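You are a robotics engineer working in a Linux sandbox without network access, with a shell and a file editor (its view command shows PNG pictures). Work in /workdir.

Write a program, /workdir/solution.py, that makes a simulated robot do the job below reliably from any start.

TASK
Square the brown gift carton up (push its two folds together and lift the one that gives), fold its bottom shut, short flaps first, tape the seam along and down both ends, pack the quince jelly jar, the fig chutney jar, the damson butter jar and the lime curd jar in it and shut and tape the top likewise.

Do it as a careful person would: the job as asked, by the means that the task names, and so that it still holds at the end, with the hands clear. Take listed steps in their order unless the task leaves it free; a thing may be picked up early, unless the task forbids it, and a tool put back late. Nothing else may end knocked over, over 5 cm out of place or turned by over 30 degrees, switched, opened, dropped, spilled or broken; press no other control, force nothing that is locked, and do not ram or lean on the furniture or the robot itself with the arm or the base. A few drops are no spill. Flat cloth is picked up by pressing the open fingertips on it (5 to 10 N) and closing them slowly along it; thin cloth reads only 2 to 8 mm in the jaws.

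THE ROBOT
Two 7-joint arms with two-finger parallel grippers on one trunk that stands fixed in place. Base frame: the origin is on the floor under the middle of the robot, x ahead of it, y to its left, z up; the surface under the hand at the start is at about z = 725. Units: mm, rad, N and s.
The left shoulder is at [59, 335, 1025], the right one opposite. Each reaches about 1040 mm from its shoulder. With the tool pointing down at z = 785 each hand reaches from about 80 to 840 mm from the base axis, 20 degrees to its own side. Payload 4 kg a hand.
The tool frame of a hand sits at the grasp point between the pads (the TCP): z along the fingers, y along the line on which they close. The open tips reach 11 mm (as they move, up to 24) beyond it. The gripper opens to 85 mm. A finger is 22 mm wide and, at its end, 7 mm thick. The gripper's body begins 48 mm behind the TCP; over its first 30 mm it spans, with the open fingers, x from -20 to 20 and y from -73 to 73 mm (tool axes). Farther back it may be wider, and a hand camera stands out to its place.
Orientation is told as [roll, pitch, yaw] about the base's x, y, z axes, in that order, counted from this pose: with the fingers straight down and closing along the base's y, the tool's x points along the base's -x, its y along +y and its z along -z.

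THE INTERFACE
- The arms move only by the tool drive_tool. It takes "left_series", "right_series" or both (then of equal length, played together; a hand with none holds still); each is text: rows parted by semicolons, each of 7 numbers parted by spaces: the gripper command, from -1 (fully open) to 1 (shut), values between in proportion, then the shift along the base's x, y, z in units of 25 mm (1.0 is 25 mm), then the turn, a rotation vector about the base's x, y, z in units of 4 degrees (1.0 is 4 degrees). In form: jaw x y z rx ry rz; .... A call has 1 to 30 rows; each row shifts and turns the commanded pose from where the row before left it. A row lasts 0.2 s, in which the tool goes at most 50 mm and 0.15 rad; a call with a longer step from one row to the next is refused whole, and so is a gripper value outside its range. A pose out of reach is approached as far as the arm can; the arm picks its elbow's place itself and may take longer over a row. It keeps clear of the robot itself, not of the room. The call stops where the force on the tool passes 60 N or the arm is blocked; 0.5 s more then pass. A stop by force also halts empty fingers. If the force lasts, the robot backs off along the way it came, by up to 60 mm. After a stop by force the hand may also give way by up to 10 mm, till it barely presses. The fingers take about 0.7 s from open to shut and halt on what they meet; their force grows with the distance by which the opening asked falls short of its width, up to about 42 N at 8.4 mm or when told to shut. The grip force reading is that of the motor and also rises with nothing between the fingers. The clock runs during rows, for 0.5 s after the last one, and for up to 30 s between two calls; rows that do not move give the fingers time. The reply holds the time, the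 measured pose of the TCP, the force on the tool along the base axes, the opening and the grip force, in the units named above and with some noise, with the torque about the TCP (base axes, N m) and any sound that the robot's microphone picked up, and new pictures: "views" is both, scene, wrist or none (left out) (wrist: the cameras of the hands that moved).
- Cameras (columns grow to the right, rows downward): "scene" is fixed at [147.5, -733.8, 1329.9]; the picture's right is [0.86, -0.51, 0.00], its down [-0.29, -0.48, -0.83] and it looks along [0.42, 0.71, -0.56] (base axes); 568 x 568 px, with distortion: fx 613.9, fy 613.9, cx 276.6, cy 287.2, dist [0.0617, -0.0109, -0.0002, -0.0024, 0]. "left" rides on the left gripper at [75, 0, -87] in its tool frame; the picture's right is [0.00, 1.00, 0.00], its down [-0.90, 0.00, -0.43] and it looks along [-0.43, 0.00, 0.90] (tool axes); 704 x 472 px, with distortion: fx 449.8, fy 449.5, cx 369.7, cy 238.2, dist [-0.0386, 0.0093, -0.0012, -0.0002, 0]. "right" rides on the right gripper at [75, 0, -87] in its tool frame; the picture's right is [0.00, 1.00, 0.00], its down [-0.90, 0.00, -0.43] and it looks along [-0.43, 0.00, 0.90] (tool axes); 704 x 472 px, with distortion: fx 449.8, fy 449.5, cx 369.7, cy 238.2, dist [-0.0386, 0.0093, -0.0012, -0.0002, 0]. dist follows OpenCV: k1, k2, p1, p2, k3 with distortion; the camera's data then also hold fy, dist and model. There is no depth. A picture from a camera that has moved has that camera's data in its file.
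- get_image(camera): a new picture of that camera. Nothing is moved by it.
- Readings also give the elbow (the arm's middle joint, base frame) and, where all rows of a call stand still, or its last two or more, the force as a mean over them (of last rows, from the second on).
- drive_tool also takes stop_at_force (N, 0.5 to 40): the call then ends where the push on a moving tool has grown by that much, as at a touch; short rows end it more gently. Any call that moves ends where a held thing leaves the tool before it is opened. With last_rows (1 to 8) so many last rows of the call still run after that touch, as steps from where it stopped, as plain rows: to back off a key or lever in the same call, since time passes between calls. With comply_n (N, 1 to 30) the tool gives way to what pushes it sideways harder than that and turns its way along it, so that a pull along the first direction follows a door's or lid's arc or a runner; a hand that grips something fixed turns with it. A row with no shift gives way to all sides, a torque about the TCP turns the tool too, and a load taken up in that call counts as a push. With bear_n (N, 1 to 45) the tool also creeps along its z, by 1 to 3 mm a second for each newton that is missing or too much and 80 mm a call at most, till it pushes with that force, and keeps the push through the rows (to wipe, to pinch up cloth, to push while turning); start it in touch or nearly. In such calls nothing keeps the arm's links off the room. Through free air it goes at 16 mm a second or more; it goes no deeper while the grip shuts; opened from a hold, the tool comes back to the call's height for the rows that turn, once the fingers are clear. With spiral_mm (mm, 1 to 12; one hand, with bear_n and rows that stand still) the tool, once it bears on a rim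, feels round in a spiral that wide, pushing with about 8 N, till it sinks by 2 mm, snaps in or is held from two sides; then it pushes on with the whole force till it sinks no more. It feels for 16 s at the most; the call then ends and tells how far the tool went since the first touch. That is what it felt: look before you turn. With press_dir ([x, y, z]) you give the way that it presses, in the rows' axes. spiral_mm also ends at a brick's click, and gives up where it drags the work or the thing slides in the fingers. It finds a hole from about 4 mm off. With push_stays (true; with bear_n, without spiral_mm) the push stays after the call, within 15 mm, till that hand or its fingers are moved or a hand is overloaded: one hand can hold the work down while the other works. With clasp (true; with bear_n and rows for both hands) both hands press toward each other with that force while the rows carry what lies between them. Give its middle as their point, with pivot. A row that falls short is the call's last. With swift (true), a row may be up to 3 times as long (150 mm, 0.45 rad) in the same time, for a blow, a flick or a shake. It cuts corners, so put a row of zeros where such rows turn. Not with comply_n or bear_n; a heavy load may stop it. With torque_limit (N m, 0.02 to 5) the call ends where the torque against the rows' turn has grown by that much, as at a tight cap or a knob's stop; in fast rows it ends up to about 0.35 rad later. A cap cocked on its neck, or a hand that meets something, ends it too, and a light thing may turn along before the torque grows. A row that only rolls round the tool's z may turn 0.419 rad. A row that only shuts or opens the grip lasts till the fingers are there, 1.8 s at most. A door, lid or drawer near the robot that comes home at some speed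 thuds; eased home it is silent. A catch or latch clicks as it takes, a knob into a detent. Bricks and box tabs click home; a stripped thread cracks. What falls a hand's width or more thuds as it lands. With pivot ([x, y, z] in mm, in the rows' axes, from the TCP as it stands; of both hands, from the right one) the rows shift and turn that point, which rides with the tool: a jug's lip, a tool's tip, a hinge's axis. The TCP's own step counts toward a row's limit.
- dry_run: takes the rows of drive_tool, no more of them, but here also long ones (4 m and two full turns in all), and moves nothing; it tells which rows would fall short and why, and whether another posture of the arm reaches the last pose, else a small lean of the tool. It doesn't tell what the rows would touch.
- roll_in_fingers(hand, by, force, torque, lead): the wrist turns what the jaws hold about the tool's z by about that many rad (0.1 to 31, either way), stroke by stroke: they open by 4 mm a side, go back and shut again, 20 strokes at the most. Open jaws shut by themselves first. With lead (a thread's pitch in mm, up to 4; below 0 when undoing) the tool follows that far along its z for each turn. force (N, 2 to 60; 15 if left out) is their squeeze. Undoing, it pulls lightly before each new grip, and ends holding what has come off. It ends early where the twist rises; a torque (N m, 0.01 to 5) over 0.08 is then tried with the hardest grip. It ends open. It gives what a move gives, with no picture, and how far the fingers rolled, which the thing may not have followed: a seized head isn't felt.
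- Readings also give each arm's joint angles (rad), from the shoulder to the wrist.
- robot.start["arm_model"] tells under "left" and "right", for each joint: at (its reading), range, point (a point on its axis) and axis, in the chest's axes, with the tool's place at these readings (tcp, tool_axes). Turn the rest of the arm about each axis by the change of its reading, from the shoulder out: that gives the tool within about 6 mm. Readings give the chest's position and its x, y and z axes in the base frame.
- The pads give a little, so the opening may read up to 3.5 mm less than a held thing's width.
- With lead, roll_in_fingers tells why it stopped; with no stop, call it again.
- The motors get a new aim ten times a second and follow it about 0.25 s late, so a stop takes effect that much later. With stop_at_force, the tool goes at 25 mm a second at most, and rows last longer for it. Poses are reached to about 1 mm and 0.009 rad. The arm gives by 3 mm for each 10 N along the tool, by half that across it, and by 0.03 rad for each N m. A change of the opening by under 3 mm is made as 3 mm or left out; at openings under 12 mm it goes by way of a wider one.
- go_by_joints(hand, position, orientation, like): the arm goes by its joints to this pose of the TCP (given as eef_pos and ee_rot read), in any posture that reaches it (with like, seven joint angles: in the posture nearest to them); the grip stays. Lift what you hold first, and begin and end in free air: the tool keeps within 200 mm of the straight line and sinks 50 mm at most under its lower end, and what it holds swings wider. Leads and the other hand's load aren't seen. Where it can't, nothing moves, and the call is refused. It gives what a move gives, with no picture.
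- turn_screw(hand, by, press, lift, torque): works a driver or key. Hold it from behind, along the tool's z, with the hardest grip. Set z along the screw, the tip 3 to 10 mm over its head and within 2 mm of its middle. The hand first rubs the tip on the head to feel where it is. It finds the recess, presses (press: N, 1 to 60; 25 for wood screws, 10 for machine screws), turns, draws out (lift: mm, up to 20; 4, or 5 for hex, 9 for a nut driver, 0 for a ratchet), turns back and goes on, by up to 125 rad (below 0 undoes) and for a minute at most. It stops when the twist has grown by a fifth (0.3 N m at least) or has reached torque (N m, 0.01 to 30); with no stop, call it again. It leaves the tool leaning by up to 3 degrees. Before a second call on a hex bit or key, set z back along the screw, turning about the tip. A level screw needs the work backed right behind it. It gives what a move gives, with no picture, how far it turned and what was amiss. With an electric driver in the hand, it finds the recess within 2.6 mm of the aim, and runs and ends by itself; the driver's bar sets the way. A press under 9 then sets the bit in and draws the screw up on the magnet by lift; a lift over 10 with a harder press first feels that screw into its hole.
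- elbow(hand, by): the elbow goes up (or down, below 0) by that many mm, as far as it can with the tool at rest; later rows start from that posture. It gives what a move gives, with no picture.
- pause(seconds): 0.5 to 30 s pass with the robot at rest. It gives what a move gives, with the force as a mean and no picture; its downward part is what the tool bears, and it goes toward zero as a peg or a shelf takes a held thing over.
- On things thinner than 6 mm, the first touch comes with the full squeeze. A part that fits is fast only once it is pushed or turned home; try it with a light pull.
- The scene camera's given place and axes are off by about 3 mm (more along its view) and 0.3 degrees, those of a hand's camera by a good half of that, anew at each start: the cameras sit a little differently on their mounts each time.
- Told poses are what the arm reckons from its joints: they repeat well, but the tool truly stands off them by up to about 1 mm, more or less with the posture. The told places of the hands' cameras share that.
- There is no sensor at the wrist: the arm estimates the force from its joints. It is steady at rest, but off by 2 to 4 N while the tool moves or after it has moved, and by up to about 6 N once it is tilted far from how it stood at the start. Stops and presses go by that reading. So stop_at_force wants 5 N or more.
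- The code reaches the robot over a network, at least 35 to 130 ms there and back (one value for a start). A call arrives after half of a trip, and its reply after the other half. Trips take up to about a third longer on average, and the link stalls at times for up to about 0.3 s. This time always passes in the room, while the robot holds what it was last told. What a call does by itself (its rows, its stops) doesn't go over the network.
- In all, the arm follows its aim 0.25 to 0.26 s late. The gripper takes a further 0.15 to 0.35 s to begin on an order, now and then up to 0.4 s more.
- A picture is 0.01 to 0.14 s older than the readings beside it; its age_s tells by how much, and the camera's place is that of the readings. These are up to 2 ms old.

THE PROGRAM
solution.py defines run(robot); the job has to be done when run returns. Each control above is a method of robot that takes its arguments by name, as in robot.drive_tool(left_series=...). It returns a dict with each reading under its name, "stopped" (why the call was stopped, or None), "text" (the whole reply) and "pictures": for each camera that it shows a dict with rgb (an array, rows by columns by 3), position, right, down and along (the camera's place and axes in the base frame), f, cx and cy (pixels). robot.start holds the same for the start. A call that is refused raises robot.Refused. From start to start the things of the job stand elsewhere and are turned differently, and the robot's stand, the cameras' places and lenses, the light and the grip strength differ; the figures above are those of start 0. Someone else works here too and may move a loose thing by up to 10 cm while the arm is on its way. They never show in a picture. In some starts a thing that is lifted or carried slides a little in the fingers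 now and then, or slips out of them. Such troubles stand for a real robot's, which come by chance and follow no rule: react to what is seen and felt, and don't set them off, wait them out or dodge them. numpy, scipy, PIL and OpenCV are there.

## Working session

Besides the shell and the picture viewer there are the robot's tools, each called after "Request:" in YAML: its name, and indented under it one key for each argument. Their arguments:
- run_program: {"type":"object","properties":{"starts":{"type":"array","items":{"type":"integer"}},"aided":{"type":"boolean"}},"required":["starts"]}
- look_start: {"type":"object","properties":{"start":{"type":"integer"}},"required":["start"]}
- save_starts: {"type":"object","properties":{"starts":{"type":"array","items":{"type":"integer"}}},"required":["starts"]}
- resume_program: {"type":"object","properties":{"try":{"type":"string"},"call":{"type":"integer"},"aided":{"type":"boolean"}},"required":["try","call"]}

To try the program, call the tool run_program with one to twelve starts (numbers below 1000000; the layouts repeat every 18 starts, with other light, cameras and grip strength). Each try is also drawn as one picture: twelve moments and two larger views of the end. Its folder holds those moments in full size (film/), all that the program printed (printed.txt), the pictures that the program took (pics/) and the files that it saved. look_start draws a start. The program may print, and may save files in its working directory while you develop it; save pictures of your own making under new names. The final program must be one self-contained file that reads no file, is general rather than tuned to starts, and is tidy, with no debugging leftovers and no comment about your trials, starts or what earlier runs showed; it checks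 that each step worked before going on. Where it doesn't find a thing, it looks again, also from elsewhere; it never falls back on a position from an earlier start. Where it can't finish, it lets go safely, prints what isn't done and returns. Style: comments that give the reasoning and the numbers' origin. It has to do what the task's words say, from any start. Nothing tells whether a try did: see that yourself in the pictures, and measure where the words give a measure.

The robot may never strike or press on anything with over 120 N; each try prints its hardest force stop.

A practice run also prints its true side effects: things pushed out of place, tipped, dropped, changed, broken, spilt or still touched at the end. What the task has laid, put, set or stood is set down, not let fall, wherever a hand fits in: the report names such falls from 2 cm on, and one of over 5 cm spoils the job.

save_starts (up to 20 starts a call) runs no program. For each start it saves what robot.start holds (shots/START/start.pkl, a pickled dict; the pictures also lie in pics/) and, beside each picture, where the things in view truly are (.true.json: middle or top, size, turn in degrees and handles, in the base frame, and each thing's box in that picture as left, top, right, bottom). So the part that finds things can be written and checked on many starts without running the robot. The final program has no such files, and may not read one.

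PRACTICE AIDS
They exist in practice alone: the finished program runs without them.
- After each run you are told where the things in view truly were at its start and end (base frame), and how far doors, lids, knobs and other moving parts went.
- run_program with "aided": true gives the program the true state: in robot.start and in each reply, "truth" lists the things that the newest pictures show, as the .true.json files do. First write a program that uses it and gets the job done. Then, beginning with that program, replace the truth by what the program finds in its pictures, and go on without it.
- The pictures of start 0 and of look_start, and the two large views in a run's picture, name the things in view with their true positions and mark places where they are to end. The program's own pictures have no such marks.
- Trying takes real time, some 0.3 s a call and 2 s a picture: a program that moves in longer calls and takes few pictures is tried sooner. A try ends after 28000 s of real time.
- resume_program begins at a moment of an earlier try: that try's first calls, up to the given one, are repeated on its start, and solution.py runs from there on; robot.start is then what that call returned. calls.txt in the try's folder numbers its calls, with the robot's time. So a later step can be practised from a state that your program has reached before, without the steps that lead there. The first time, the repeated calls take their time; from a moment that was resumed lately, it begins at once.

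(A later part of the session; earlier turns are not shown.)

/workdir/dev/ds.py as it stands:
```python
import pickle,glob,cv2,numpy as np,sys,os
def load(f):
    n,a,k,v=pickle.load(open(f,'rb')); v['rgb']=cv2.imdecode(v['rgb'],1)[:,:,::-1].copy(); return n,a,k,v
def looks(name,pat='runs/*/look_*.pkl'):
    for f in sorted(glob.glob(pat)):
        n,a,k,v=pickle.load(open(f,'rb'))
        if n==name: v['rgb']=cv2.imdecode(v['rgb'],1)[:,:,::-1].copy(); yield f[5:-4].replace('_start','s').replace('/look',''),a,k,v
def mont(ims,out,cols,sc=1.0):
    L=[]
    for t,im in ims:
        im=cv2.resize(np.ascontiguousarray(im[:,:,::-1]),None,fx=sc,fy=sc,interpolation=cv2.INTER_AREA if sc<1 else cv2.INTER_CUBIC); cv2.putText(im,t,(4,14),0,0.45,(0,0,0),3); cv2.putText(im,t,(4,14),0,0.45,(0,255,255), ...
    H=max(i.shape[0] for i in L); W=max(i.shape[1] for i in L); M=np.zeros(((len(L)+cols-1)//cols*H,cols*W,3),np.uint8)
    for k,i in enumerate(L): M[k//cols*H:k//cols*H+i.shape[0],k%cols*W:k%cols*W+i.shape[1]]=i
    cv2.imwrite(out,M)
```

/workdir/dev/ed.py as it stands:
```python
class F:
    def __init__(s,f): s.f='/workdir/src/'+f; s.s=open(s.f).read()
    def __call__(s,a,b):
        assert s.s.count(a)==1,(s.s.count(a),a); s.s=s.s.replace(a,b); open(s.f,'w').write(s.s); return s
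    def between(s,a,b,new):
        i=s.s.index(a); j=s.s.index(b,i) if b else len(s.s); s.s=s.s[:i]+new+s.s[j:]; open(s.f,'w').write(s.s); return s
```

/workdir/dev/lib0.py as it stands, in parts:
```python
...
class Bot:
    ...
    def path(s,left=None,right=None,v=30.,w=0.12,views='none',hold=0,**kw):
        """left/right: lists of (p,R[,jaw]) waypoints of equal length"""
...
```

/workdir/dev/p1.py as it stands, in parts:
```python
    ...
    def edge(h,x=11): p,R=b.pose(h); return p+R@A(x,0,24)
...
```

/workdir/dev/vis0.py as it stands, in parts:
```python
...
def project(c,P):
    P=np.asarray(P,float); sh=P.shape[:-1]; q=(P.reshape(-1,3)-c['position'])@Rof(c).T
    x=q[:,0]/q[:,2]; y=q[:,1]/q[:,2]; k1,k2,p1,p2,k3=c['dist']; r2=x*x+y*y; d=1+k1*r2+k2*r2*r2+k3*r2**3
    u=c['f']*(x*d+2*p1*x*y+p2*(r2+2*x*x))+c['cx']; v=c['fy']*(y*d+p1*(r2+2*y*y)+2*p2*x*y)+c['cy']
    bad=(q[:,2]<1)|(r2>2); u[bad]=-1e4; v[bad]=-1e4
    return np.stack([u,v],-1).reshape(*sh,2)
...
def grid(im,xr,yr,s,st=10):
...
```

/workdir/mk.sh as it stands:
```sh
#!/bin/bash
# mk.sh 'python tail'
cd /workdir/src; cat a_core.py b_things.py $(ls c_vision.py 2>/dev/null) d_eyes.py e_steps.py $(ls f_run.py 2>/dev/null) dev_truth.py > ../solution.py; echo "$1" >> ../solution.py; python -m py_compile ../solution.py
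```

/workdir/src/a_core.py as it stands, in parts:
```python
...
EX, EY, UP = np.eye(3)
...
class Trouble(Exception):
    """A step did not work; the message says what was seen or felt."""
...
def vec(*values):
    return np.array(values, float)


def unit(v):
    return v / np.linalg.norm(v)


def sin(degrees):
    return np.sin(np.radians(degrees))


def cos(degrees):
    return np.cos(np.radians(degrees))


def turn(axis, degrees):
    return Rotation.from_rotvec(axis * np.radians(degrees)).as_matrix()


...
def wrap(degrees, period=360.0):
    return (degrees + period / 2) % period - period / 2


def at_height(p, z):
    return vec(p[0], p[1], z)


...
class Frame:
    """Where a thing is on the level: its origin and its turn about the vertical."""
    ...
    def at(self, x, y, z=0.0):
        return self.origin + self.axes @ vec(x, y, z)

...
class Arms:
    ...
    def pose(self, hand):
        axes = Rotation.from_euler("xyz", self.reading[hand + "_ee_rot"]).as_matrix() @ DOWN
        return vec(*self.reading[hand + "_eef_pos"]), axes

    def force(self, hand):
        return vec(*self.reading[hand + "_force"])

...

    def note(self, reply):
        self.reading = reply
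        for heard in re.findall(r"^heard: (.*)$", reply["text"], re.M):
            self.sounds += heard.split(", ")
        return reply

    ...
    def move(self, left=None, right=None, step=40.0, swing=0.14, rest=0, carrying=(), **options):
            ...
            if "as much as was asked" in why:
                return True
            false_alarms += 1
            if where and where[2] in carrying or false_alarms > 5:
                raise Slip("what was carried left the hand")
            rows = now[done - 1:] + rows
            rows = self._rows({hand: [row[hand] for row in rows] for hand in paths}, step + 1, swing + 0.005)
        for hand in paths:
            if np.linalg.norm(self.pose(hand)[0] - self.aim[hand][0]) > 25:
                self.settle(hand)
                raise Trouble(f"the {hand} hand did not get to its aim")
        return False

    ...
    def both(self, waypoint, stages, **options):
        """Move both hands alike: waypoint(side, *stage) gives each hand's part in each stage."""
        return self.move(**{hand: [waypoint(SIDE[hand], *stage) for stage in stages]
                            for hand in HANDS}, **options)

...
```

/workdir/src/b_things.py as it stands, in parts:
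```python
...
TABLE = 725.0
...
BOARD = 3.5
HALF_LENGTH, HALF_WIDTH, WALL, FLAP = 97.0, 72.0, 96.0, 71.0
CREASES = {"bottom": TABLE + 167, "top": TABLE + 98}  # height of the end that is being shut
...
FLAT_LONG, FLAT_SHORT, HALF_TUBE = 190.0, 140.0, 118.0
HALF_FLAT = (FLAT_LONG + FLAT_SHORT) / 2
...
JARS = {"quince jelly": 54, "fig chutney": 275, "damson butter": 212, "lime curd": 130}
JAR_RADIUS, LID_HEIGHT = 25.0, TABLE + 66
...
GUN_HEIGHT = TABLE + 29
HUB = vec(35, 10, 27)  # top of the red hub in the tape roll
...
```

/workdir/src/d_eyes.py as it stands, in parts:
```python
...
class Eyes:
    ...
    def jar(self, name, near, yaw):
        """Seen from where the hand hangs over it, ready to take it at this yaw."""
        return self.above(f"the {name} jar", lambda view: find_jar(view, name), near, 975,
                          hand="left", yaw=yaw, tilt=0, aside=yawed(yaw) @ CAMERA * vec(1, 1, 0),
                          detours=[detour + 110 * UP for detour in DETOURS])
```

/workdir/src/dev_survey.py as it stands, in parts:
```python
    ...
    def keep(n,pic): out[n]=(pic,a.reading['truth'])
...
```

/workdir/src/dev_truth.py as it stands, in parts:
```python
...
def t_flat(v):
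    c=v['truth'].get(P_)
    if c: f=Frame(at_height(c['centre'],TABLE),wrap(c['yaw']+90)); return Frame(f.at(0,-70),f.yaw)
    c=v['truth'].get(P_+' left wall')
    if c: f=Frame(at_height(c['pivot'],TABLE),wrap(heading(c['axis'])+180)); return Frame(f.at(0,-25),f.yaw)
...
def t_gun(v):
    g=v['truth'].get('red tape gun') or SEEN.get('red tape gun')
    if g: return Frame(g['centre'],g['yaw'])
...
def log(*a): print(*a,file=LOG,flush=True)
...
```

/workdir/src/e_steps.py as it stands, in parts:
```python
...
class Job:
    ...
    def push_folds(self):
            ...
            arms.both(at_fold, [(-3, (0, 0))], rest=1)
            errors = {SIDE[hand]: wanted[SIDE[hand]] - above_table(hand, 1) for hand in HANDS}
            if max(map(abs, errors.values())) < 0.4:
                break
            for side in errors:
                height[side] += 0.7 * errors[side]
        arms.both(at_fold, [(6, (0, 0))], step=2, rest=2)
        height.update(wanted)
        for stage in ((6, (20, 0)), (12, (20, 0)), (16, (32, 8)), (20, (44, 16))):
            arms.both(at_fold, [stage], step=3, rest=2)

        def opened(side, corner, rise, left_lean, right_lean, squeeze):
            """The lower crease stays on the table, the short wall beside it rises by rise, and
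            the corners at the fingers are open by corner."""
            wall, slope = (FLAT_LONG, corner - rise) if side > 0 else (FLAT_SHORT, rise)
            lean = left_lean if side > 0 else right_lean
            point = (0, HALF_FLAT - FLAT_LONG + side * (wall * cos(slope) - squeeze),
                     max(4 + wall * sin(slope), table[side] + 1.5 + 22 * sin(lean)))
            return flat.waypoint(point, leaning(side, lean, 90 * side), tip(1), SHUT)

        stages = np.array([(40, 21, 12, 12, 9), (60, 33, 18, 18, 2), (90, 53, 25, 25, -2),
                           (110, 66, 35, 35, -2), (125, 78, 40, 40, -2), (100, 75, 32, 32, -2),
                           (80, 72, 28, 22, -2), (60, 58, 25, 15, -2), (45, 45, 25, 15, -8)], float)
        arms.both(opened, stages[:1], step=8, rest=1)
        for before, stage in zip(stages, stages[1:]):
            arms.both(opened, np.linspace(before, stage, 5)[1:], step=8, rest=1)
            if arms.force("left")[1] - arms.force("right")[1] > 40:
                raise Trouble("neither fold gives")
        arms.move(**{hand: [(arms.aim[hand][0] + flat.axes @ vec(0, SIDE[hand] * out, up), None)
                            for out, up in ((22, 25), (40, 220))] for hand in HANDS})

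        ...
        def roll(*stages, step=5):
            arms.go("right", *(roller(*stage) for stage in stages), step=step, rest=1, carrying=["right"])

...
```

Request:
resume_program:
  try: "051_start21"
  call: 53
  aided: true

```text
start 21: the program crashed; ended at 124 s after 14 calls; force stops 0; side effects: pc carton is still touched; pc carton right is still touched; pc carton back is still touched; pc carton left is still touched; picture: runs/054_start21/film.png
truly, at the start (base frame, mm): brown gift carton middle [415.0, -131.0, 727.0], turned -118.0 degrees; quince jelly jar middle [538.0, 220.0, 760.0], turned -174.0 degrees; brown gift carton inside top [377.0, -111.0, 798.0], turned -118.0 degrees; fig chutney jar middle [457.0, 193.0, 760.0], turned -165.0 degrees; damson butter jar middle [566.0, 134.0, 760.0], turned -156.0 degrees; lime curd jar middle [485.0, 107.0, 760.0], turned -147.0 degrees; yellow jar tray middle [512.0, 163.0, 731.0], turned -162.0 degrees; brown gift carton left wall middle [426.0, -109.0, 733.0], turned to 2.0 degrees (shut 90.0, open 0.0); brown gift carton left top flap middle [497.0, -146.0, 733.0], turned to 0.0 degrees (shut 90.0, open 0.0); brown gift carton front top flap middle [489.0, -170.0, 727.0], turned to 0.0 degrees (shut 90.0, open 0.0); brown gift carton left bottom flap middle [356.0, -71.0, 733.0], turned to 0.0 degrees (shut 90.0, open 0.0); teal shorts middle [611.0, 463.0, 761.0], its own corners (two of the hem, then the upper outer ends) [[571.0, 415.0, 730.0], [681.0, 435.0, 730.0], [698.0, 412.0, 754.0], [568.0, 371.0, 734.0]], the middle of its top edge [696.0, 455.0, 774.0], 20% lying open; brown gift carton front bottom flap middle [340.0, -92.0, 727.0], turned to 0.0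 degrees (shut 90.0, open 0.0); brown gift carton back wall middle [349.0, -255.0, 736.0], turned to 178.0 degrees (shut 90.0, open 0.0); shallow washing tub middle [620.0, 465.0, 743.0], turned 0.0 degrees; brown gift carton back top flap middle [424.0, -294.0, 736.0], turned to 0.0 degrees (shut 90.0, open 0.0)
truly, at the end (base frame, mm): brown gift carton middle [554.0, -91.0, 748.0], turned -91.0 degrees; quince jelly jar middle [538.0, 220.0, 760.0], turned -174.0 degrees; fig chutney jar middle [457.0, 193.0, 760.0], turned -165.0 degrees; damson butter jar middle [566.0, 134.0, 760.0], turned -156.0 degrees; lime curd jar middle [485.0, 107.0, 760.0], turned -147.0 degrees; brown gift carton left wall middle [554.0, -68.0, 784.0], turned to 21.7 degrees (shut 90.0, open 0.0); brown gift carton right wall middle [550.0, -254.0, 737.0], turned to 21.7 degrees (shut 90.0, open 0.0); brown gift carton back wall middle [551.0, -230.0, 773.0], turned to 158.3 degrees (shut 90.0, open 0.0); brown gift carton left bottom flap middle [474.0, -66.0, 784.0], turned to -0.0 degrees (shut 90.0, open 0.0); brown gift carton right bottom flap middle [470.0, -251.0, 737.0], turned to 0.0 degrees (shut 90.0, open 0.0); red tape gun middle [441.0, -430.0, 754.0], turned -18.0 degrees; brown gift carton back top flap middle [634.0, -232.0, 773.0], turned to -0.0 degrees (shut 90.0, open 0.0); brown gift carton back bottom flap middle [467.0, -228.0, 773.0], turned to -0.0 degrees (shut 90.0, open 0.0); brown gift carton front bottom flap middle [470.0, -89.0, 748.0], turned to 0.0 degrees (shut 90.0, open 0.0); yellow jar tray middle [512.0, 163.0, 731.0], turned -162.0 degrees; parcel leaflet middle [771.0, -58.0, 858.0], turned -89.0 degrees
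truly, parts that move: brown gift carton left wall turns from 90 (shut) to 0 (open) degrees: 2 at the start, 2 to 21.7 on the way, 21.7 at the end; brown gift carton left top flap turns from 90 (shut) to 0 (open) degrees: 0 at the start, 0 to 0 on the way, -0 at the end; brown gift carton front top flap turns from 90 (shut) to 0 (open) degrees: 0 at the start, 0 to 0 on the way, 0 at the end; brown gift carton left bottom flap turns from 90 (shut) to 0 (open) degrees: 0 at the start, 0 to 0 on the way, -0 at the end; brown gift carton front bottom flap turns from 90 (shut) to 0 (open) degrees: 0 at the start, 0 to 0 on the way, 0 at the end; brown gift carton back wall turns from 90 (shut) to 0 (open) degrees: 178 at the start, 158.3 to 178 on the way, 158.3 at the end; brown gift carton back top flap turns from 90 (shut) to 0 (open) degrees: 0 at the start, 0 to 0 on the way, -0 at the end; brown gift carton right top flap turns from 90 (shut) to 0 (open) degrees: -0 at the start, -0 to -0 on the way, -0 at the end
24 [  4.6 348.5  24.2] [ 0.3 26.9  4.2] [ -0.5 -24.3   1.3] {1: np.float64(-0.4006085558506811), -1: np.float64(-0.2922529602984696)} {1: np.float64(3.099391444149319), -1: np.float64(5.107747039701531)}
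28 [  6.4 348.2  24.4] [ 0.  32.1  5.5] [ -1.2 -29.8   2.1] {1: np.float64(-0.4006085558506811), -1: np.float64(-0.2922529602984696)} {1: np.float64(3.099391444149319), -1: np.float64(5.107747039701531)}
Traceback (most recent call last):
  File "solution.py", line 944, in run
    j=J2(robot); o=robot.get_image(camera='right'); j.carton=t_flat(dict(truth={t['name']:t for t in o['truth']})); j.push_folds()
                                                                                                                    ~~~~~~~~~~~~^^
  File "solution.py", line 941, in push_folds
    arms.both(at_fold,[(i,(44,16))],step=3,rest=2); print(i,np.round(arms.pose('left')[0]-arms.pose('right')[0],1),arms.force('left'),arms.force('right'),table,height)
    ~~~~~~~~~^^^^^^^^^^^^^^^^^^^^^^^^^^^^^^^^^^^^^
  File "solution.py", line 227, in both
    return self.move(**{hand: [waypoint(SIDE[hand], *stage) for stage in stages]
           ~~~~~~~~~^^^^^^^^^^^^^^^^^^^^^^^^^^^^^^^^^^^^^^^^^^^^^^^^^^^^^^^^^^^^
  File "solution.py", line 219, in move
    raise Trouble(f"the {hand} hand did not get to its aim")
<run_path>.Trouble: the left hand did not get to its aim
```

```bash
cd /workdir; python - <<'E'
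exec(open('dev/ed.py').read())
r=F('e_steps.py')
r('''        for stage in ((6, (20, 0)), (12, (20, 0)), (16, (32, 8)), (20, (44, 16))):
            arms.both(at_fold, [stage], step=3, rest=2)
''','''        flat_span = arms.span()
        # The arms give about 1 mm a newton, and the fold gives at 15 to 30 N. It then opens by
        # the 20 degrees that these heights allow, which brings the hands 7 mm nearer.
        lifting = [(6, (20, 0)), (12, (20, 0)), (16, (32, 8))]
        arms.both(at_fold, lifting, step=2, rest=2)
        for inward in (20, 24, 28, 32):
            arms.both(at_fold, [(inward, (44, 16))], step=3, rest=2)
            if arms.span() < flat_span - 5:
                break
''')
r('''        arms.both(opened, stages[:1], step=8, rest=1)
        for before, stage in zip(stages, stages[1:]):
            arms.both(opened, np.linspace(before, stage, 5)[1:], step=8, rest=1)
            if arms.force("left")[1] - arms.force("right")[1] > 40:
                raise Trouble("neither fold gives")
''','''        arms.both(opened, stages[:1], step=8, rest=1)
        if arms.span() > flat_span - 8:
            arms.both(at_fold, [*lifting[::-1], (6, (0, 0)), (-7, (0, 0))], step=5)
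            raise Trouble("neither fold gives")
        for before, stage in zip(stages, stages[1:]):
            arms.both(opened, np.linspace(before, stage, 5)[1:], step=8, rest=1)
''')
r=F('a_core.py')
r("self.aim[hand][0]) > 25:","self.aim[hand][0]) > 40:")
r('''    def note(self, reply):''','''    def span(self):
        return abs(self.pose("left")[0][1] - self.pose("right")[0][1])

    def note(self, reply):''')
E
ls shots | wc -l; python - <<'E'
import sys; sys.path.insert(0,'/workdir/dev'); sys.path.insert(0,'/workdir')
from ds import *; import vis0; from solution import *
def col(v,P):
    uv=vis0.project({k:(np.array(x) if isinstance(x,list) else x) for k,x in v.items()},P); uv=uv[(uv[:,0]>3)&(uv[:,0]<700)&(uv[:,1]>3)&(uv[:,1]<300)].astype(int)
    if len(uv)==0: return '-'
    c=np.median(v['rgb'][uv[:,1],uv[:,0]],0); h=cv2.cvtColor(np.float32([[c/255]]),cv2.COLOR_RGB2HSV)[0,0]; return f'{h[0]:3.0f} {h[1]:.2f} {h[2]:.2f}'
def ring(c,r): return np.array([vec(*c)+vec(r*cos(a),r*sin(a),0) for a in range(0,360,20)])
seen=set()
for f in sorted(glob.glob('/workdir/runs/0[45]*/look_*.pkl')):
    n,a,k,v=load(f); s=f.split('/')[3].split('_')[1]
    if (s,n,str(a[:1])) in seen or not v.get('truth'): continue
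    seen.add((s,n,str(a[:1]))); T=v['truth']
    if n=='find_flat': fl=t_flat(v); print(s,'flat',col(v,ring(fl.origin,80)),'| table',col(v,np.array([fl.at(x,y) for x in(-135,135) for y in range(-100,100,20)])),end=' | ')
    if n=='find_tray' and 'yellow jar tray' in T: print('\n'+s,'tray',col(v,ring(T['yellow jar tray']['centre'],12)),*[j[:3]+' '+col(v,ring(at_height(T[j+' jar']['centre'],791),22.5)) for j in JARS if j+' jar' in T],sep=' | ',end=' | ')
    if n=='find_gun' and 'red tape gun' in T: g=t_gun(v); print('hub',col(v,ring(g.at(*HUB),25)),'| roll',col(v,ring(g.at(*HUB),44)))
E
```

```text
18

start1 | tray |  57 0.60 1.00 | qui  57 0.18 1.00 | fig 289 0.31 0.89 | dam 200 0.39 0.94 | lim  93 0.35 1.00 | hub   6 0.60 1.00 | roll  42 0.61 1.00
start1 flat  37 0.39 0.86 | table  29 0.48 0.57 | 
start15 | tray |  50 0.56 0.80 | qui  60 0.49 1.00 | fig 269 0.39 0.75 | dam 216 0.57 0.91 | lim 106 0.45 0.78 | hub   2 0.68 0.70 | roll  33 0.69 0.68
start15 flat  35 0.39 0.67 | table  27 0.46 0.45 | 
start2 | tray |  45 0.69 0.61 | qui  51 0.59 0.83 | fig 309 0.35 0.46 | dam 211 0.49 0.57 | lim  93 0.50 0.55 | hub   4 0.68 0.81 | roll  34 0.68 0.79
start2 flat  38 0.39 0.76 | table  28 0.48 0.50 | 
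start15 | tray |  50 0.56 0.80 | qui  60 0.48 1.00 | fig 269 0.39 0.76 | dam 217 0.59 0.92 | lim 107 0.44 0.78 | hub   2 0.68 0.70 | roll  33 0.69 0.69
start15 flat  34 0.39 0.67 | table  26 0.46 0.44 | 
start2 | tray |  45 0.69 0.61 | qui  51 0.59 0.84 | fig 303 0.34 0.45 | dam 214 0.52 0.60 | lim  94 0.52 0.56 | hub   4 0.68 0.81 | roll  34 0.68 0.79
start2 flat  38 0.39 0.76 | table  28 0.47 0.49 | 
start21 | tray |  48 0.64 0.72 | qui  59 0.44 0.97 | fig 272 0.50 0.73 | dam 216 0.58 0.85 | lim 107 0.45 0.75 | hub   3 0.64 0.97 | roll  33 0.65 0.95
start21 flat  35 0.37 0.79 | table  27 0.47 0.54 | 
start30 | tray |  48 0.60 0.81 | qui  60 0.40 1.00 | fig 266 0.49 0.86 | dam 215 0.57 0.95 | lim  98 0.46 0.75 | hub   3 0.66 1.00 | roll  31 0.68 1.00
start30 flat  31 0.40 1.00 | table  25 0.51 0.67 | 
start36 | tray |  49 0.57 0.93 | qui  60 0.30 1.00 | fig 270 0.43 0.82 | dam 209 0.37 0.93 | lim 104 0.42 0.90 | hub   3 0.69 0.78 | roll  33 0.69 0.76
start36 flat  35 0.38 0.79 | table  27 0.49 0.54 | 
start58 | tray |  48 0.64 0.78 | qui  56 0.47 0.98 | fig 279 0.41 0.66 | dam 214 0.54 0.81 | lim  99 0.48 0.74 | hub   3 0.65 0.84 | roll  34 0.65 0.81
start58 flat  38 0.39 0.64 | table  30 0.44 0.40 | 
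```

```bash
cd /workdir; cat > src/c_vision.py <<'E'

# ---------------------------------------------------------------- finding things in pictures
#
# A thing is a list of flat faces, and a "shade" is a picture in which it is lighter than what
# lies around it. Its silhouette is first searched for coarsely, then fitted to the edges.

def project(view, points):
    """Pixels (column, row) of points of any array shape, with OpenCV's lens model."""
    x, y, depth = np.moveaxis((points - view["position"])
                              @ np.transpose([view["right"], view["down"], view["along"]]), -1, 0)
    x, y = (np.clip(v / np.maximum(depth, 1), -1.5, 1.5) for v in (x, y))
    k1, k2, p1, p2, k3 = view["dist"]
    r2 = x * x + y * y
    radial = 1 + r2 * (k1 + r2 * (k2 + r2 * k3))
    return np.stack([view["cx"] + view["f"] * (x * radial + 2 * p1 * x * y + p2 * (r2 + 2 * x * x)),
                     view["cy"] + view["fy"] * (y * radial + 2 * p2 * x * y + p1 * (r2 + 2 * y * y))], -1)


def sample(image, pixels):
    """The image at a grid of pixels, NaN outside of it."""
    return cv2.remap(image, pixels.astype(np.float32), None, cv2.INTER_LINEAR, borderValue=(np.nan,) * 3)


def colours(view):
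    """Hue (degrees), saturation and value (0 to 1), with the grain smoothed away."""
    rgb = cv2.GaussianBlur(view["rgb"].astype(np.float32) / 255, (0, 0), 1.0)
    return cv2.split(cv2.cvtColor(rgb, cv2.COLOR_RGB2HSV))


def ramp(values, low, high):
    return np.clip((values - low) / (high - low), 0, 1)


def board_shade(view):
    """Board is 8 degrees yellower than the wood of table and floor, and half again as light as
    the table. Each makes a step of about 1, whatever the exposure and the colour cast."""
    hue, saturation, value = colours(view)
    tray = ramp(hue, 41, 45) * ramp(saturation, 0.48, 0.56)
    brown = ramp(saturation, 0.05, 0.12) * ramp(hue, 80, 64) * (1 - tray)
    return brown * (4 * ramp(hue, 15, 47) + 2 * np.log(np.maximum(value, 0.15) / 0.15))


def hue_shade(view, wanted, within):
    hue, saturation, _ = colours(view)
    return 2 * ramp(np.abs(wrap(hue - wanted)), within * 1.3, within * 0.7) * ramp(saturation, 0.1, 0.25)


def lid_shade(view, name):
    if name != "quince jelly":
        return hue_shade(view, JARS[name], 28)
    # This lid is yellow like the tray, but so much paler that it has twice the blue.
    hue, saturation, value = colours(view)
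    yellow_or_white = np.maximum(ramp(np.abs(hue - JARS[name]), 20, 12), ramp(saturation, 0.15, 0.08))
    return yellow_or_white * 2 * np.log(np.maximum(value * (1 - saturation), 0.15) / 0.15)


def rectangle(x0, x1, y0, y1, z=0.0):
    return np.array([(x0, y0, z), (x1, y0, z), (x1, y1, z), (x0, y1, z)], float)


def disc(centre, radius):
    return np.array([centre + radius * vec(cos(a), sin(a), 0) for a in range(0, 360, 15)])


def placed(faces, x, y, z, yaw):
    return [face @ turn(UP, yaw).T + (x, y, z) for face in faces]


def filled(polygons, shape):
    mask = np.zeros(shape, np.uint8)
    for polygon in polygons:
        cv2.fillPoly(mask, [np.round(polygon * 16).astype(np.int32)], 1, shift=4)
    return mask


def slopes(image):
    image = cv2.GaussianBlur(image, (0, 0), 1.0)
    return [cv2.Sobel(image, cv2.CV_32F, *order, scale=1 / 8) for order in ((1, 0), (0, 1))]


def search(view, shade, faces, z, yaws):
    """The (x, y, yaw) at which the shade falls off best across the silhouette of the faces."""
    camera, along = vec(*view["position"]), vec(*view["along"])
    distance = (z - camera[2]) / along[2]
    middle, pitch = camera + distance * along, distance / 170  # a cell is under 3 pixels wide
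    cells = np.moveaxis(np.mgrid[-140:141, -140:141][::-1], 0, -1) * pitch
    ground = np.dstack([middle[:2] + cells, np.full(cells.shape[:2], z)])
    fall = np.nan_to_num(slopes(sample(shade, project(view, ground))))
    fall /= np.sqrt((fall ** 2).sum(0) + 0.15 ** 2)  # no edge counts for more than a fair one
    best = (-np.inf,)
    for yaw in yaws:
        shadows = [(face - camera)[:, :2] * (z - camera[2]) / (face - camera)[:, 2:] + (camera - middle)[:2]
                   for face in placed(faces, *middle, yaw)]
        half = int(max(np.abs(shadow).max() for shadow in shadows) / pitch) + 5
        outline = slopes(filled([s / pitch + half for s in shadows], (2 * half + 1,) * 2).astype(np.float32))
        match = sum(cv2.filter2D(f, -1, o, borderType=cv2.BORDER_CONSTANT) for f, o in zip(fall, outline))
        _, score, _, (column, row) = cv2.minMaxLoc(match)
        best = max(best, (score, *ground[row, column, :2], yaw))
    return best[1:]


def fit(view, shade, model, guess, slack, reach=12, keep=lambda points: True):
    """Adjust the numbers that model turns into faces till the silhouette lies on the edges.

    Each number is held to its guess within about its slack. Edges are sought within reach
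    pixels. Returns the numbers, and the share of the silhouette that found an edge.
    """
    guess = numbers = vec(*guess)
    # Points every 4 mm round each face, as weights of its corners.
    weights = []
    for face in model(*guess):
        corners = np.eye(len(face))
        lengths = np.linalg.norm(np.roll(face, -1, 0) - face, axis=1)
        weights.append(np.vstack([np.linspace(a, b, 2 * int(length / 4 + 1) + 1)[1::2]
                                  for a, b, length in zip(corners, np.roll(corners, -1, 0), lengths)]))

    def rim(numbers):
        return np.vstack([w @ face for w, face in zip(weights, model(*numbers))])

    for reach in (reach, reach * 0.6, reach * 0.3 + 1, 3):
        polygons = [project(view, face) for face in model(*numbers)]
        normals = []
        for w, polygon in zip(weights, polygons):
            sides = np.roll(polygon, -1, 0) - polygon
            sides = sides[np.argmax((w > 0) & (np.roll(w, -1, 1) > 0), axis=1)]
            normals.append(sides[:, ::-1] * (1, -1) * np.sign(cv2.contourArea(np.float32(polygon), True)))
        normals = np.vstack(normals)
        normals /= np.linalg.norm(normals, axis=1, keepdims=True) + 1e-9
        pixels = project(view, rim(numbers))
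        covered = filled(polygons, shade.shape).astype(np.float32)
        outer = (sample(covered, (pixels + 2.5 * normals)[None])[0] < 0.5) & keep(rim(numbers))
        offsets = np.arange(-reach - 1.5, reach + 1.6, 0.5)
        across = sample(shade, pixels[:, None] + offsets[:, None] * normals[:, None])
        drop = np.nan_to_num(across[:, :-6] - across[:, 6:])
        offset, found = offsets[3:-3][drop.argmax(1)], outer & (drop.max(1) > 0.35)
        if found.sum() < 12:
            return numbers, 0.0

        def misses(trial):
            moved = ((project(view, rim(trial)) - pixels) * normals).sum(1)
            return (moved - offset)[found]

        numbers = least_squares(lambda trial: np.r_[misses(trial), (trial - guess) / slack], numbers,
                                loss="cauchy", f_scale=reach / 3, max_nfev=8).x
    return numbers, np.sum(np.abs(misses(numbers)) < 2) / outer.sum()


def locate(view, shade, faces, z, yaws, least):
    """The frame of a rigid thing at height z, if at least this share of its outline is seen."""
    (x, y, yaw), share = fit(view, shade, lambda x, y, yaw: placed(faces, x, y, z, yaw),
                             search(view, shade, faces, z, yaws), (20, 20, 10), reach=8)
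    LAST.append(round(share,2))#DEV
    return Frame((x, y, z), wrap(yaw)) if share > least else None


def find_flat(view):
    faces = [rectangle(-HALF_TUBE, HALF_TUBE, -HALF_FLAT, HALF_FLAT, 2 * BOARD)]
    flat = locate(view, board_shade(view), faces, TABLE, range(-90, 90, 3), 0.6)
    if flat is None:
        return None

    def slot_darkness(side):
        """The slots between the upper flaps lie where the short wall meets the long one."""
        y = side * (HALF_FLAT - FLAT_SHORT)
        points = [[flat.at(x, y + dy, 2 * BOARD) for dy in range(-9, 10)] for x in range(-110, 111, 4)
                  if abs(x) > WALL / 2 + 5]
        value = sample(colours(view)[2], project(view, np.array(points)))
        return np.nanmean(np.median(value, axis=1) - value.min(axis=1))

    return flat if slot_darkness(1) > slot_darkness(-1) else Frame(flat.origin, wrap(flat.yaw + 180))


def find_tube(view):
    """The frame of the upper wall of the opened carton, with the angle of its sharp corners."""
    def faces(corner):
        """About the upper wall's middle; the left wall slopes down and outward."""
        top = rectangle(-HALF_TUBE, HALF_TUBE, -HALF_LENGTH, HALF_LENGTH)
        slope = 2 * HALF_WIDTH * vec(0, cos(corner), -sin(corner))
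        return [top, np.vstack([top[2:], top[:1:-1] + slope])]

    def height(corner):
        return TABLE + BOARD / 2 + 2 * HALF_WIDTH * sin(corner)

    shade = board_shade(view)
    tries = [fit(view, shade, lambda x, y, yaw, corner: placed(faces(corner), x, y, height(corner), yaw),
                 (*search(view, shade, faces(corner), height(corner), range(-30, 31, 3)), corner),
                 (20, 20, 10, 15)) for corner in (45, 55, 65, 75)]
    (x, y, yaw, corner), share = max(tries, key=lambda result: result[1])
    LAST.append(round(share,2))#DEV
    if share < 0.6:
        return None
    tube = Frame((x, y, height(corner)), yaw)
    tube.corner = corner
    return tube


def box_faces(skew, *flaps):
    """The upper end of a standing carton; flaps are the inward angles of far, left, near, right."""
    along, across = vec(HALF_LENGTH, 0, 0), HALF_WIDTH * vec(sin(skew), cos(skew), 0)
    faces, sides = [], ((along, across), (across, -along), (-along, -across), (-across, along))
    for (crease, half), angle in zip(sides, flaps):
        outward = unit(np.cross(half, UP))
        half = half - 2 * unit(half)  # the slots between the flaps
        foot = crease + outward * BOARD / 2
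        end = crease + (FLAP * UP + BOARD / 2 * outward) @ turn(np.cross(outward, UP), -angle)
        faces.append(np.array([foot - half, foot + half, end + half, end - half]))
    along, across = along + BOARD / 2 * unit(along), across + BOARD / 2 * unit(across)
    return faces + [np.array([along + across, across - along, -along - across, along - across])]


# The flaps as they stand at each stage of the work, having sprung back.
UPRIGHT, SPREAD, AJAR, CLOSED = (0, 0, 0, 0), (0, -36, 0, -36), (88, 52, 88, 52), (90, 90, 90, 90)
HALF_FOLDED = ((55, 0, 55, 0), (55, -36, 55, -36), (75, 0, 75, 50), (75, -36, 75, 50))


def find_box(view, end, stages, beyond=-np.inf):
    """The frame of a standing carton's upper end, with its flaps' angles and nearest stage.

    Only the part of the outline with an x of more than beyond is used.
    """
    shade, z, tries = board_shade(view), CREASES[end], []
    for stage in stages:
        place = search(view, shade, box_faces(0, *stage), z, range(-42, 43, 3))
        # Flaps that were never bent stand within 2 degrees; bent ones spring back less alike.
        slack = (20, 20, 10, 4, *(0.3 if angle in (0, 90) else 4 for angle in stage))
        tries.append((*fit(view, shade, lambda x, y, yaw, *shape: placed(box_faces(*shape), x, y, z, yaw),
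                           (*place, 0, *stage), slack, reach=16, keep=lambda points: points[:, 0] > beyond), stage))
    (x, y, yaw, skew, *flaps), share, stage = max(tries, key=lambda result: result[1])
    LAST.append(([round(t[1],2) for t in tries],np.round([skew,*flaps]).astype(int).tolist()))#DEV
    if share < 0.55:
        return None
    box = Frame((x, y, z), yaw)
    box.stage, box.flaps = stage, flaps
    return box


def find_gun(view):
    faces = [disc(HUB, HUB_RADIUS), *(rectangle(*HANDLE, z) for z in (-12, 12))]
    return locate(view, hue_shade(view, 3, 13), faces, GUN_HEIGHT, range(0, 360, 4), 0.6)


def find_jar(view, name):
    faces = [disc(vec(0, 0, z), JAR_RADIUS) for z in (-1, -11)]
    return locate(view, lid_shade(view, name), faces, LID_HEIGHT, [0], 0.6)


def find_tray(view):
    tray = locate(view, hue_shade(view, 53, 14), [TRAY_RIM], TABLE + 12, range(0, 180, 3), 0.55)
    if tray:
        tray.outline = np.vstack([np.linspace(tray.at(*a), tray.at(*b), 12)[:, :2]
                                  for a, b in zip(TRAY_RIM, np.roll(TRAY_RIM, 1, 0))])
        tray.jars = {name: jar.origin for name in JARS if (jar := find_jar(view, name))}
    return tray
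LAST=[]#DEV
E
python - <<'E'
exec(open('/workdir/dev/ed.py').read())
r=F('a_core.py'); r("from scipy.spatial","from scipy.optimize import least_squares\nfrom scipy.spatial"); r("from collections import namedtuple\n","")
r=F('b_things.py')
r('''JARS = {"quince jelly": 54, "fig chutney": 275, "damson butter": 212, "lime curd": 130}''','''JARS = {"quince jelly": 55, "fig chutney": 280, "damson butter": 212, "lime curd": 110}''')
r('''# The tape gun lies''','''TRAY_RIM = np.array([(x * a, y * b, 0) for x, y in ((1, 1), (-1, 1), (-1, -1), (1, -1))
                     for a, b in ((95, 88), (83, 100))[::x * y]], float)
# The tape gun lies''')
r('''HUB = vec(35, 10, 27)  # top of the red hub in the tape roll
''','''HUB, HUB_RADIUS = vec(35, 10, 27), 35.0  # top of the red hub in the tape roll
HANDLE = (-153, -33, -29, -7)  # from and to in x, and in y
''')
E
cat > dev/tv.py <<'E'
import sys,time; sys.path.insert(0,'/workdir/dev'); sys.path.insert(0,'/workdir')
import os; os.chdir('/workdir/tmp')
from ds import *; from solution import *; import solution as S
def draw(v,faces,im=None):
    im=v['rgb'].copy() if im is None else im
    for f in faces: cv2.polylines(im,[np.round(project(v,f)*16).astype(np.int32)],True,(0,255,0),1,cv2.LINE_AA,4)
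    return im
def L(name,pat): 
    os.chdir('/workdir'); return [(t,a,k,v) for t,a,k,v in looks(name,f'runs/{pat}/look_*.pkl') if v.get('truth')]
def err(r,t): return None if r is None or t is None else np.r_[r.origin-t.origin,wrap(r.yaw-t.yaw)].round(1)
def table(name,pat,f,tr,show=0):
    E=[];t0=time.time(); LL=L(name,pat)
    for t,a,k,v in LL:
        S.LAST.clear(); r=f(v,*a,**k)
        try: T=tr(v,*a,**k)
        except KeyError: T=None
        e=err(r,T)
        if e is not None: E.append(e)
        if show or e is None or np.abs(e[:2]).max()>3: print(' ',t,a,e if e is not None else ('found' if r else 'none','true' if T else 'notrue'),*S.LAST)
    E=np.array(E); print(name,len(E),'/',len(LL),'mean',E.mean(0).round(1),'sd',E.std(0).round(1),f'{(time.time()-t0)/len(LL):.1f}s')
E
./mk.sh ''; python - <<'E'
import sys; sys.path.insert(0,'/workdir/dev')
from tv import *
table('find_flat','05[1]*',find_flat,t_flat,1)
table('find_tube','05[1]*',find_tube,t_tube,1)
E
```

```text
  051s15_05 [] [ 2.7 -4.1  0.   0. ] 0.63
  051s15_06 [] [ 1.9 -3.1  0.   0.3] 0.68
  051s15_07 [] [ 2.1 -2.8  0.   0.4] 0.73
  051s2_04 [] [-2.4 -1.8  0.   0.7] 0.67
  051s2_05 [] [-1.8 -1.8  0.   0.8] 0.71
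  051s2_06 [] [-0.9 -2.   0.   0.9] 0.73
  051s2_07 [] [-2.3 -1.9  0.  -0.6] 0.68
  051s21_05 [] [-0.6 -6.5  0.   0.4] 0.64
  051s21_06 [] [-0.5 -5.5  0.   1. ] 0.71
  051s21_07 [] [ 0.4 -5.   0.   0.3] 0.72
  051s21_08 [] [ 0.3 -5.1  0.   0.7] 0.7
  051s30_04 [] [-3.3 -1.   0.   0.3] 0.64
  051s30_05 [] [-2.2 -1.8  0.   0.1] 0.7
  051s30_06 [] ('none', 'true') 0.54
  051s36_03 [] [-3.7  0.   0.  -1.1] 0.79
  051s36_04 [] [-3.3 -0.6  0.  -1.1] 0.67
  051s36_05 [] [-0.7 -0.3  0.   0.2] 0.66
  051s58_05 [] [ 0.9 -0.2  0.   0.2] 0.67
  051s58_06 [] [1.  0.3 0.  0.4] 0.75
  051s58_07 [] [1.  1.  0.  0.3] 0.76
find_flat 19 / 20 mean [-0.6 -2.2  0.   0.2] sd [1.9 2.1 0.  0.6] 0.5s
  051s15_08 [] [ 1.  -0.5  0.8  0.5] 0.76
  051s2_08 [] [-0.8 -0.9  0.   0.1] 0.81
  051s30_07 [] [-1.3  0.3  0.9 -0.4] 0.77
  051s36_06 [] [-2.9  0.9 -0.2 -0. ] 0.8
  051s58_08 [] [ 0.8  1.9 -0.6 -0.2] 0.8
find_tube 5 / 5 mean [-0.6  0.3  0.2 -0. ] sd [1.4 1.  0.6 0.3] 0.8s
```

```bash
cd /workdir; cat >> dev/tv.py <<'E'
def rect(v,fr,z,xr,yr,s,st=10):
    X,Y=np.meshgrid(np.arange(xr[0],xr[1],1/s),np.arange(yr[1],yr[0],-1/s)); P=fr.origin+np.dstack([X,Y,0*X+z])@fr.axes.T
    im=cv2.remap(v['rgb'],project(v,P).astype(np.float32),None,cv2.INTER_CUBIC)
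    import vis0; return vis0.grid(im,xr,yr,s,st)
def prof(v,shade,fr,z,axis,at,rng):
    t=np.arange(*rng,0.25); P=np.array([[fr.at(*((a,u) if axis=='y' else (u,a)),z) for u in t] for a in at]); p=np.nanmean(sample(shade,project(v,P)),0); g=np.abs(np.gradient(p)); g=np.nan_to_num(g); k=g.argmax(); w=g[max(0,k-8):k+9]; return round(float((w*t[max(0,k-8):k+9]).sum()/w.sum()),1)
E
python - <<'E'
import sys; sys.path.insert(0,'/workdir/dev')
from tv import *
for t,a,k,v in L('find_flat','051*')[2::3]:
    f=t_flat(v); sh=board_shade(v); P=lambda ax,at,r: prof(v,sh,f,5,ax,at,r)
    print(t,'ywall',P('y',range(-40,41,4),(150,180)),P('y',range(-40,41,4),(-180,-150)),'yflap',P('y',[*range(-110,-55,4),*range(55,110,4)],(150,180)),P('y',[*range(-110,-55,4),*range(55,110,4)],(-180,-150)),'x',P('x',range(-150,150,5),(105,135)),P('x',range(-150,150,5),(-135,-105)),'slot',P('y',[*range(-110,-55,4),*range(55,110,4)],(15,35)))
t,a,k,v=L('find_flat','051_start30')[2]; ims=[(t,rect(v,t_flat(v),5,(-140,140),(-185,185),1.5,20))]
t,a,k,v=L('find_gun','051_start30')[2]; ims.append((t,rect(v,t_gun(v),12,(-170,100),(-70,70),1.5*1.5,20).transpose(1,0,2)[::-1]))
t,a,k,v=L('find_tray','051_start30')[0]; T=v['truth']['yellow jar tray']; print(T); ims.append((t,rect(v,Frame(T['centre'],T['yaw']),6,(-120,120),(-120,120),2,20)))
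mont(ims,'/workdir/tmp/m.png',3)
E
```

```text
051s15_07 ywall 164.7 -169.3 yflap 161.2 -165.3 x 121.1 -119.6 slot 26.5
051s2_06 ywall 165.8 -170.3 yflap 162.5 -166.5 x 121.6 -121.2 slot 26.6
051s21_06 ywall 163.4 -172.7 yflap 159.7 -169.7 x 122.8 -119.8 slot 24.0
051s30_04 ywall 164.0 -168.4 yflap 160.9 -164.5 x 116.7 -122.2 slot 26.6
051s36_03 ywall 168.9 -166.0 yflap 165.2 -162.5 x 117.5 -123.4 slot 24.7
051s58_05 ywall 169.2 -167.7 yflap 165.0 -164.6 x 119.7 -122.8 slot 24.1Traceback (most recent call last):
  File "<stdin>", line 7, in <module>
  File "/workdir/dev/tv.py", line 22, in rect
    X,Y=np.meshgrid(np.arange(xr[0],xr[1],1/s),np.arange(yr[1],yr[0],-1/s)); P=fr.origin+np.dstack([X,Y,0*X+z])@fr.axes.T
                                                                               ^^^^^^^^^
AttributeError: 'NoneType' object has no attribute 'origin'
```

View /workdir/tmp/m.png

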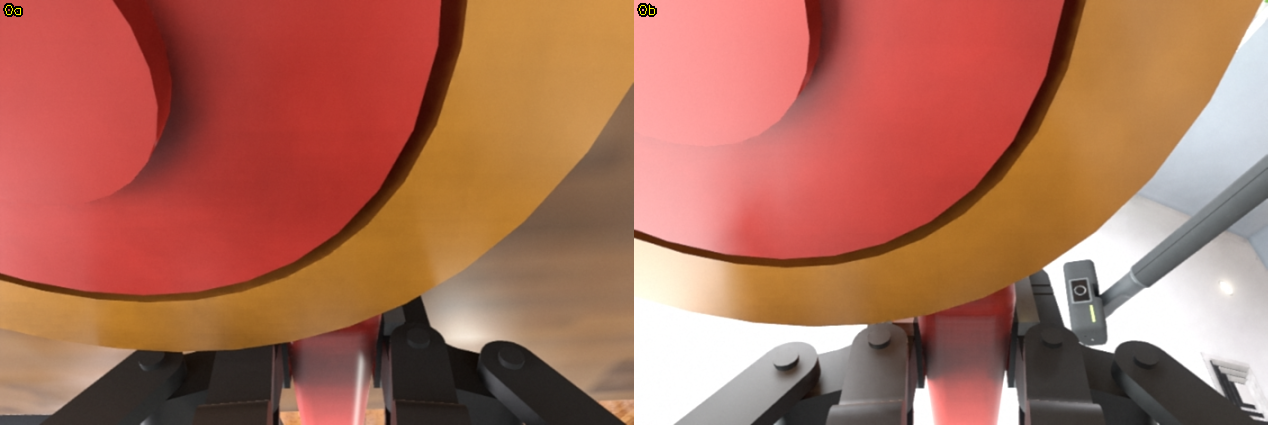

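```bash
cd /workdir; python - <<'E'
import sys; sys.path.insert(0,'/workdir/dev')
from tv import *
t,a,k,v=L('find_gun','051_start36')[2]; ims=[(t,rect(v,t_gun(v),12,(-170,100),(-70,70),2.5,10))]
t,a,k,v=L('find_tray','051_start36')[0]; T=v['truth']['yellow jar tray']; print(T['size']); ims.append((t,rect(v,Frame(T['centre'],T['yaw']),6,(-120,120),(-120,120),1.6,20)))
mont(ims,'/workdir/tmp/m.png',2)
E
```

```text
[190.0, 200.0, 12.0]
```

View /workdir/tmp/m.png

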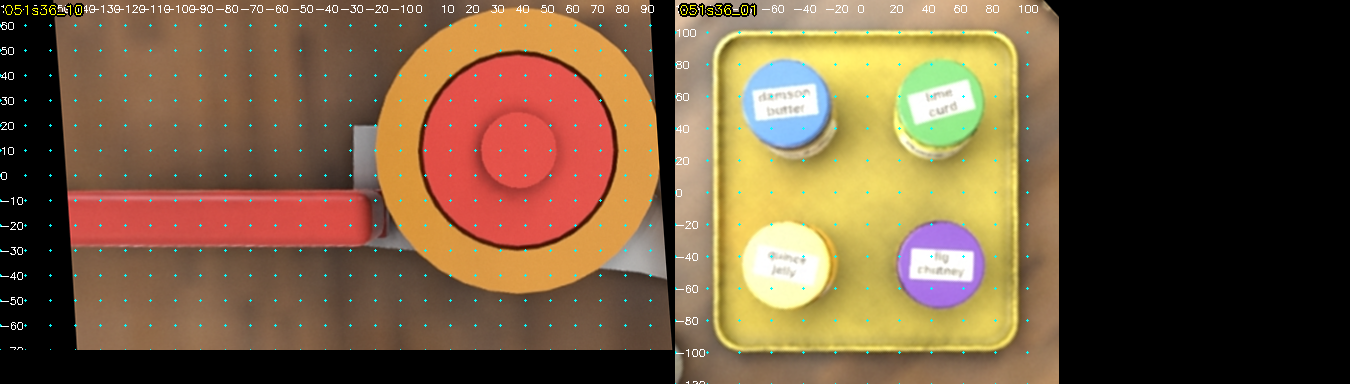

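```bash
cd /workdir; python - <<'E'
exec(open('/workdir/dev/ed.py').read())
r=F('b_things.py')
r('(-153, -33, -29, -7)','(-153, -20, -28, -6)')
r('FLAT_LONG, FLAT_SHORT, HALF_TUBE = 190.0, 140.0, 118.0','FLAT_LONG, FLAT_SHORT, HALF_TUBE = 190.0, 140.0, 119.5')
r=F('c_vision.py')
r('''    faces = [rectangle(-HALF_TUBE, HALF_TUBE, -HALF_FLAT, HALF_FLAT, 2 * BOARD)]
''','''    # The folds bulge 2 mm beyond their creases, and the flaps stop as far short of them.
    faces = [rectangle(-x, x, -y, y, 2 * BOARD) for x, y in ((WALL / 2, HALF_FLAT + 2), (HALF_TUBE, HALF_FLAT - 2))]
''')
E
./mk.sh ''; python - <<'E'
import sys; sys.path.insert(0,'/workdir/dev')
from tv import *
def sh(): print('   shares',np.percentile(A,[0,10,50]).round(2)); A.clear()
A=[]
def W(f):
    def g(*a,**k):
        r=f(*a,**k); x=S.LAST[0]; A.append(max(x[0]) if isinstance(x,tuple) else x); return r
    return g
table('find_flat','051*',W(find_flat),t_flat); sh()
table('find_gun','051*',W(find_gun),lambda v: t_gun(v)); sh()
table('find_jar','051*',W(find_jar),t_jar); sh()
def tt(v):
    t=v['truth']['yellow jar tray']; return Frame(t['centre'],wrap(t['yaw']-90,180)+90)
table('find_tray','051*',W(find_tray),tt); sh()
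E
```

```text
  051s21_05 [] [-1.  -5.2  0.   0.2] 0.74
  051s21_06 [] [-2.1 -4.2  0.   0.2] 0.84
  051s21_07 [] [-0.2 -5.   0.  -0.1] 0.89
  051s21_08 [] [ 0.1 -5.1  0.   0.1] 0.8
  051s36_03 [] [-3.4  0.5  0.  -0.4] 0.86
  051s36_04 [] [-3.1  0.1  0.  -0.4] 0.88
find_flat 20 / 20 mean [-1.1 -1.5  0.  -0. ] sd [1.5 2.  0.  0.3] 0.5s
   shares [0.73 0.77 0.86]
  051s15_04 [] ('none', 'true') 0.59
  051s15_11 [] ('found', 'notrue') 0.62
  051s15_12 [] ('none', 'true') 0.59
  051s15_27 [] ('found', 'notrue') 0.61
  051s15_28 [] ('none', 'true') 0.6
  051s2_11 [] ('none', 'true') 0.6
  051s2_27 [] ('found', 'notrue') 0.62
  051s2_28 [] ('none', 'true') 0.58
  051s21_03 [] ('none', 'true') 0.59
  051s21_04 [] ('none', 'true') 0.52
  051s30_02 [] ('none', 'true') 0.58
  051s30_10 [] ('none', 'notrue') 0.59
  051s30_26 [] ('none', 'notrue') 0.58
  051s30_27 [] ('none', 'true') 0.55
  051s36_02 [] ('none', 'true') 0.58
  051s36_09 [] ('none', 'true') 0.58
  051s36_10 [] ('none', 'true') 0.56
  051s36_25 [] ('found', 'notrue') 0.65
  051s36_26 [] ('none', 'true') 0.58
  051s58_11 [] ('found', 'notrue') 0.62
  051s58_12 [] ('none', 'true') 0.6
  051s58_27 [] ('none', 'notrue') 0.59
  051s58_28 [] ('none', 'true') 0.56
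find_gun 7 / 30 mean [ 0.1  0.1  0.  -0.1] sd [1.2 1.4 0.  0.5] 0.8s
   shares [0.52 0.56 0.6 ]
  051s15_18 ['quince jelly'] ('none', 'true') 0.29
  051s15_20 ['fig chutney'] ('none', 'true') 0.51
  051s15_22 ['damson butter'] ('none', 'true') 0.47
  051s15_24 ['lime curd'] ('none', 'true') 0.54
  051s2_18 ['quince jelly'] ('none', 'true') 0.43
  051s2_20 ['fig chutney'] ('none', 'true') 0.59
  051s2_22 ['damson butter'] ('none', 'true') 0.51
  051s2_24 ['lime curd'] ('none', 'true') 0.56
  051s30_21 ['damson butter'] ('none', 'true') 0.55
  051s36_16 ['quince jelly'] ('none', 'true') 0.58
  051s36_18 ['fig chutney'] ('none', 'true') 0.5
  051s58_20 ['fig chutney'] ('none', 'true') 0.51
  051s58_22 ['damson butter'] ('none', 'true') 0.52
  051s58_24 ['lime curd'] ('none', 'true') 0.37
find_jar 6 / 20 mean [ 0.3  0.5  0.  -2.7] sd [1.1 1.5 0.  7.7] 0.1s
   shares [0.29 0.42 0.55]
  051s21_01 [] ('none', 'true') 0.53
  051s21_02 [] ('none', 'true') 0.52
  051s30_01 [] ('none', 'true') 0.5
  051s36_01 [] ('none', 'true') 0.52
find_tray 6 / 10 mean [ 1.1 -0.6  6.  -0.2] sd [1.2 1.2 0.  0.2] 0.5s
   shares [0.5  0.52 0.65]
```

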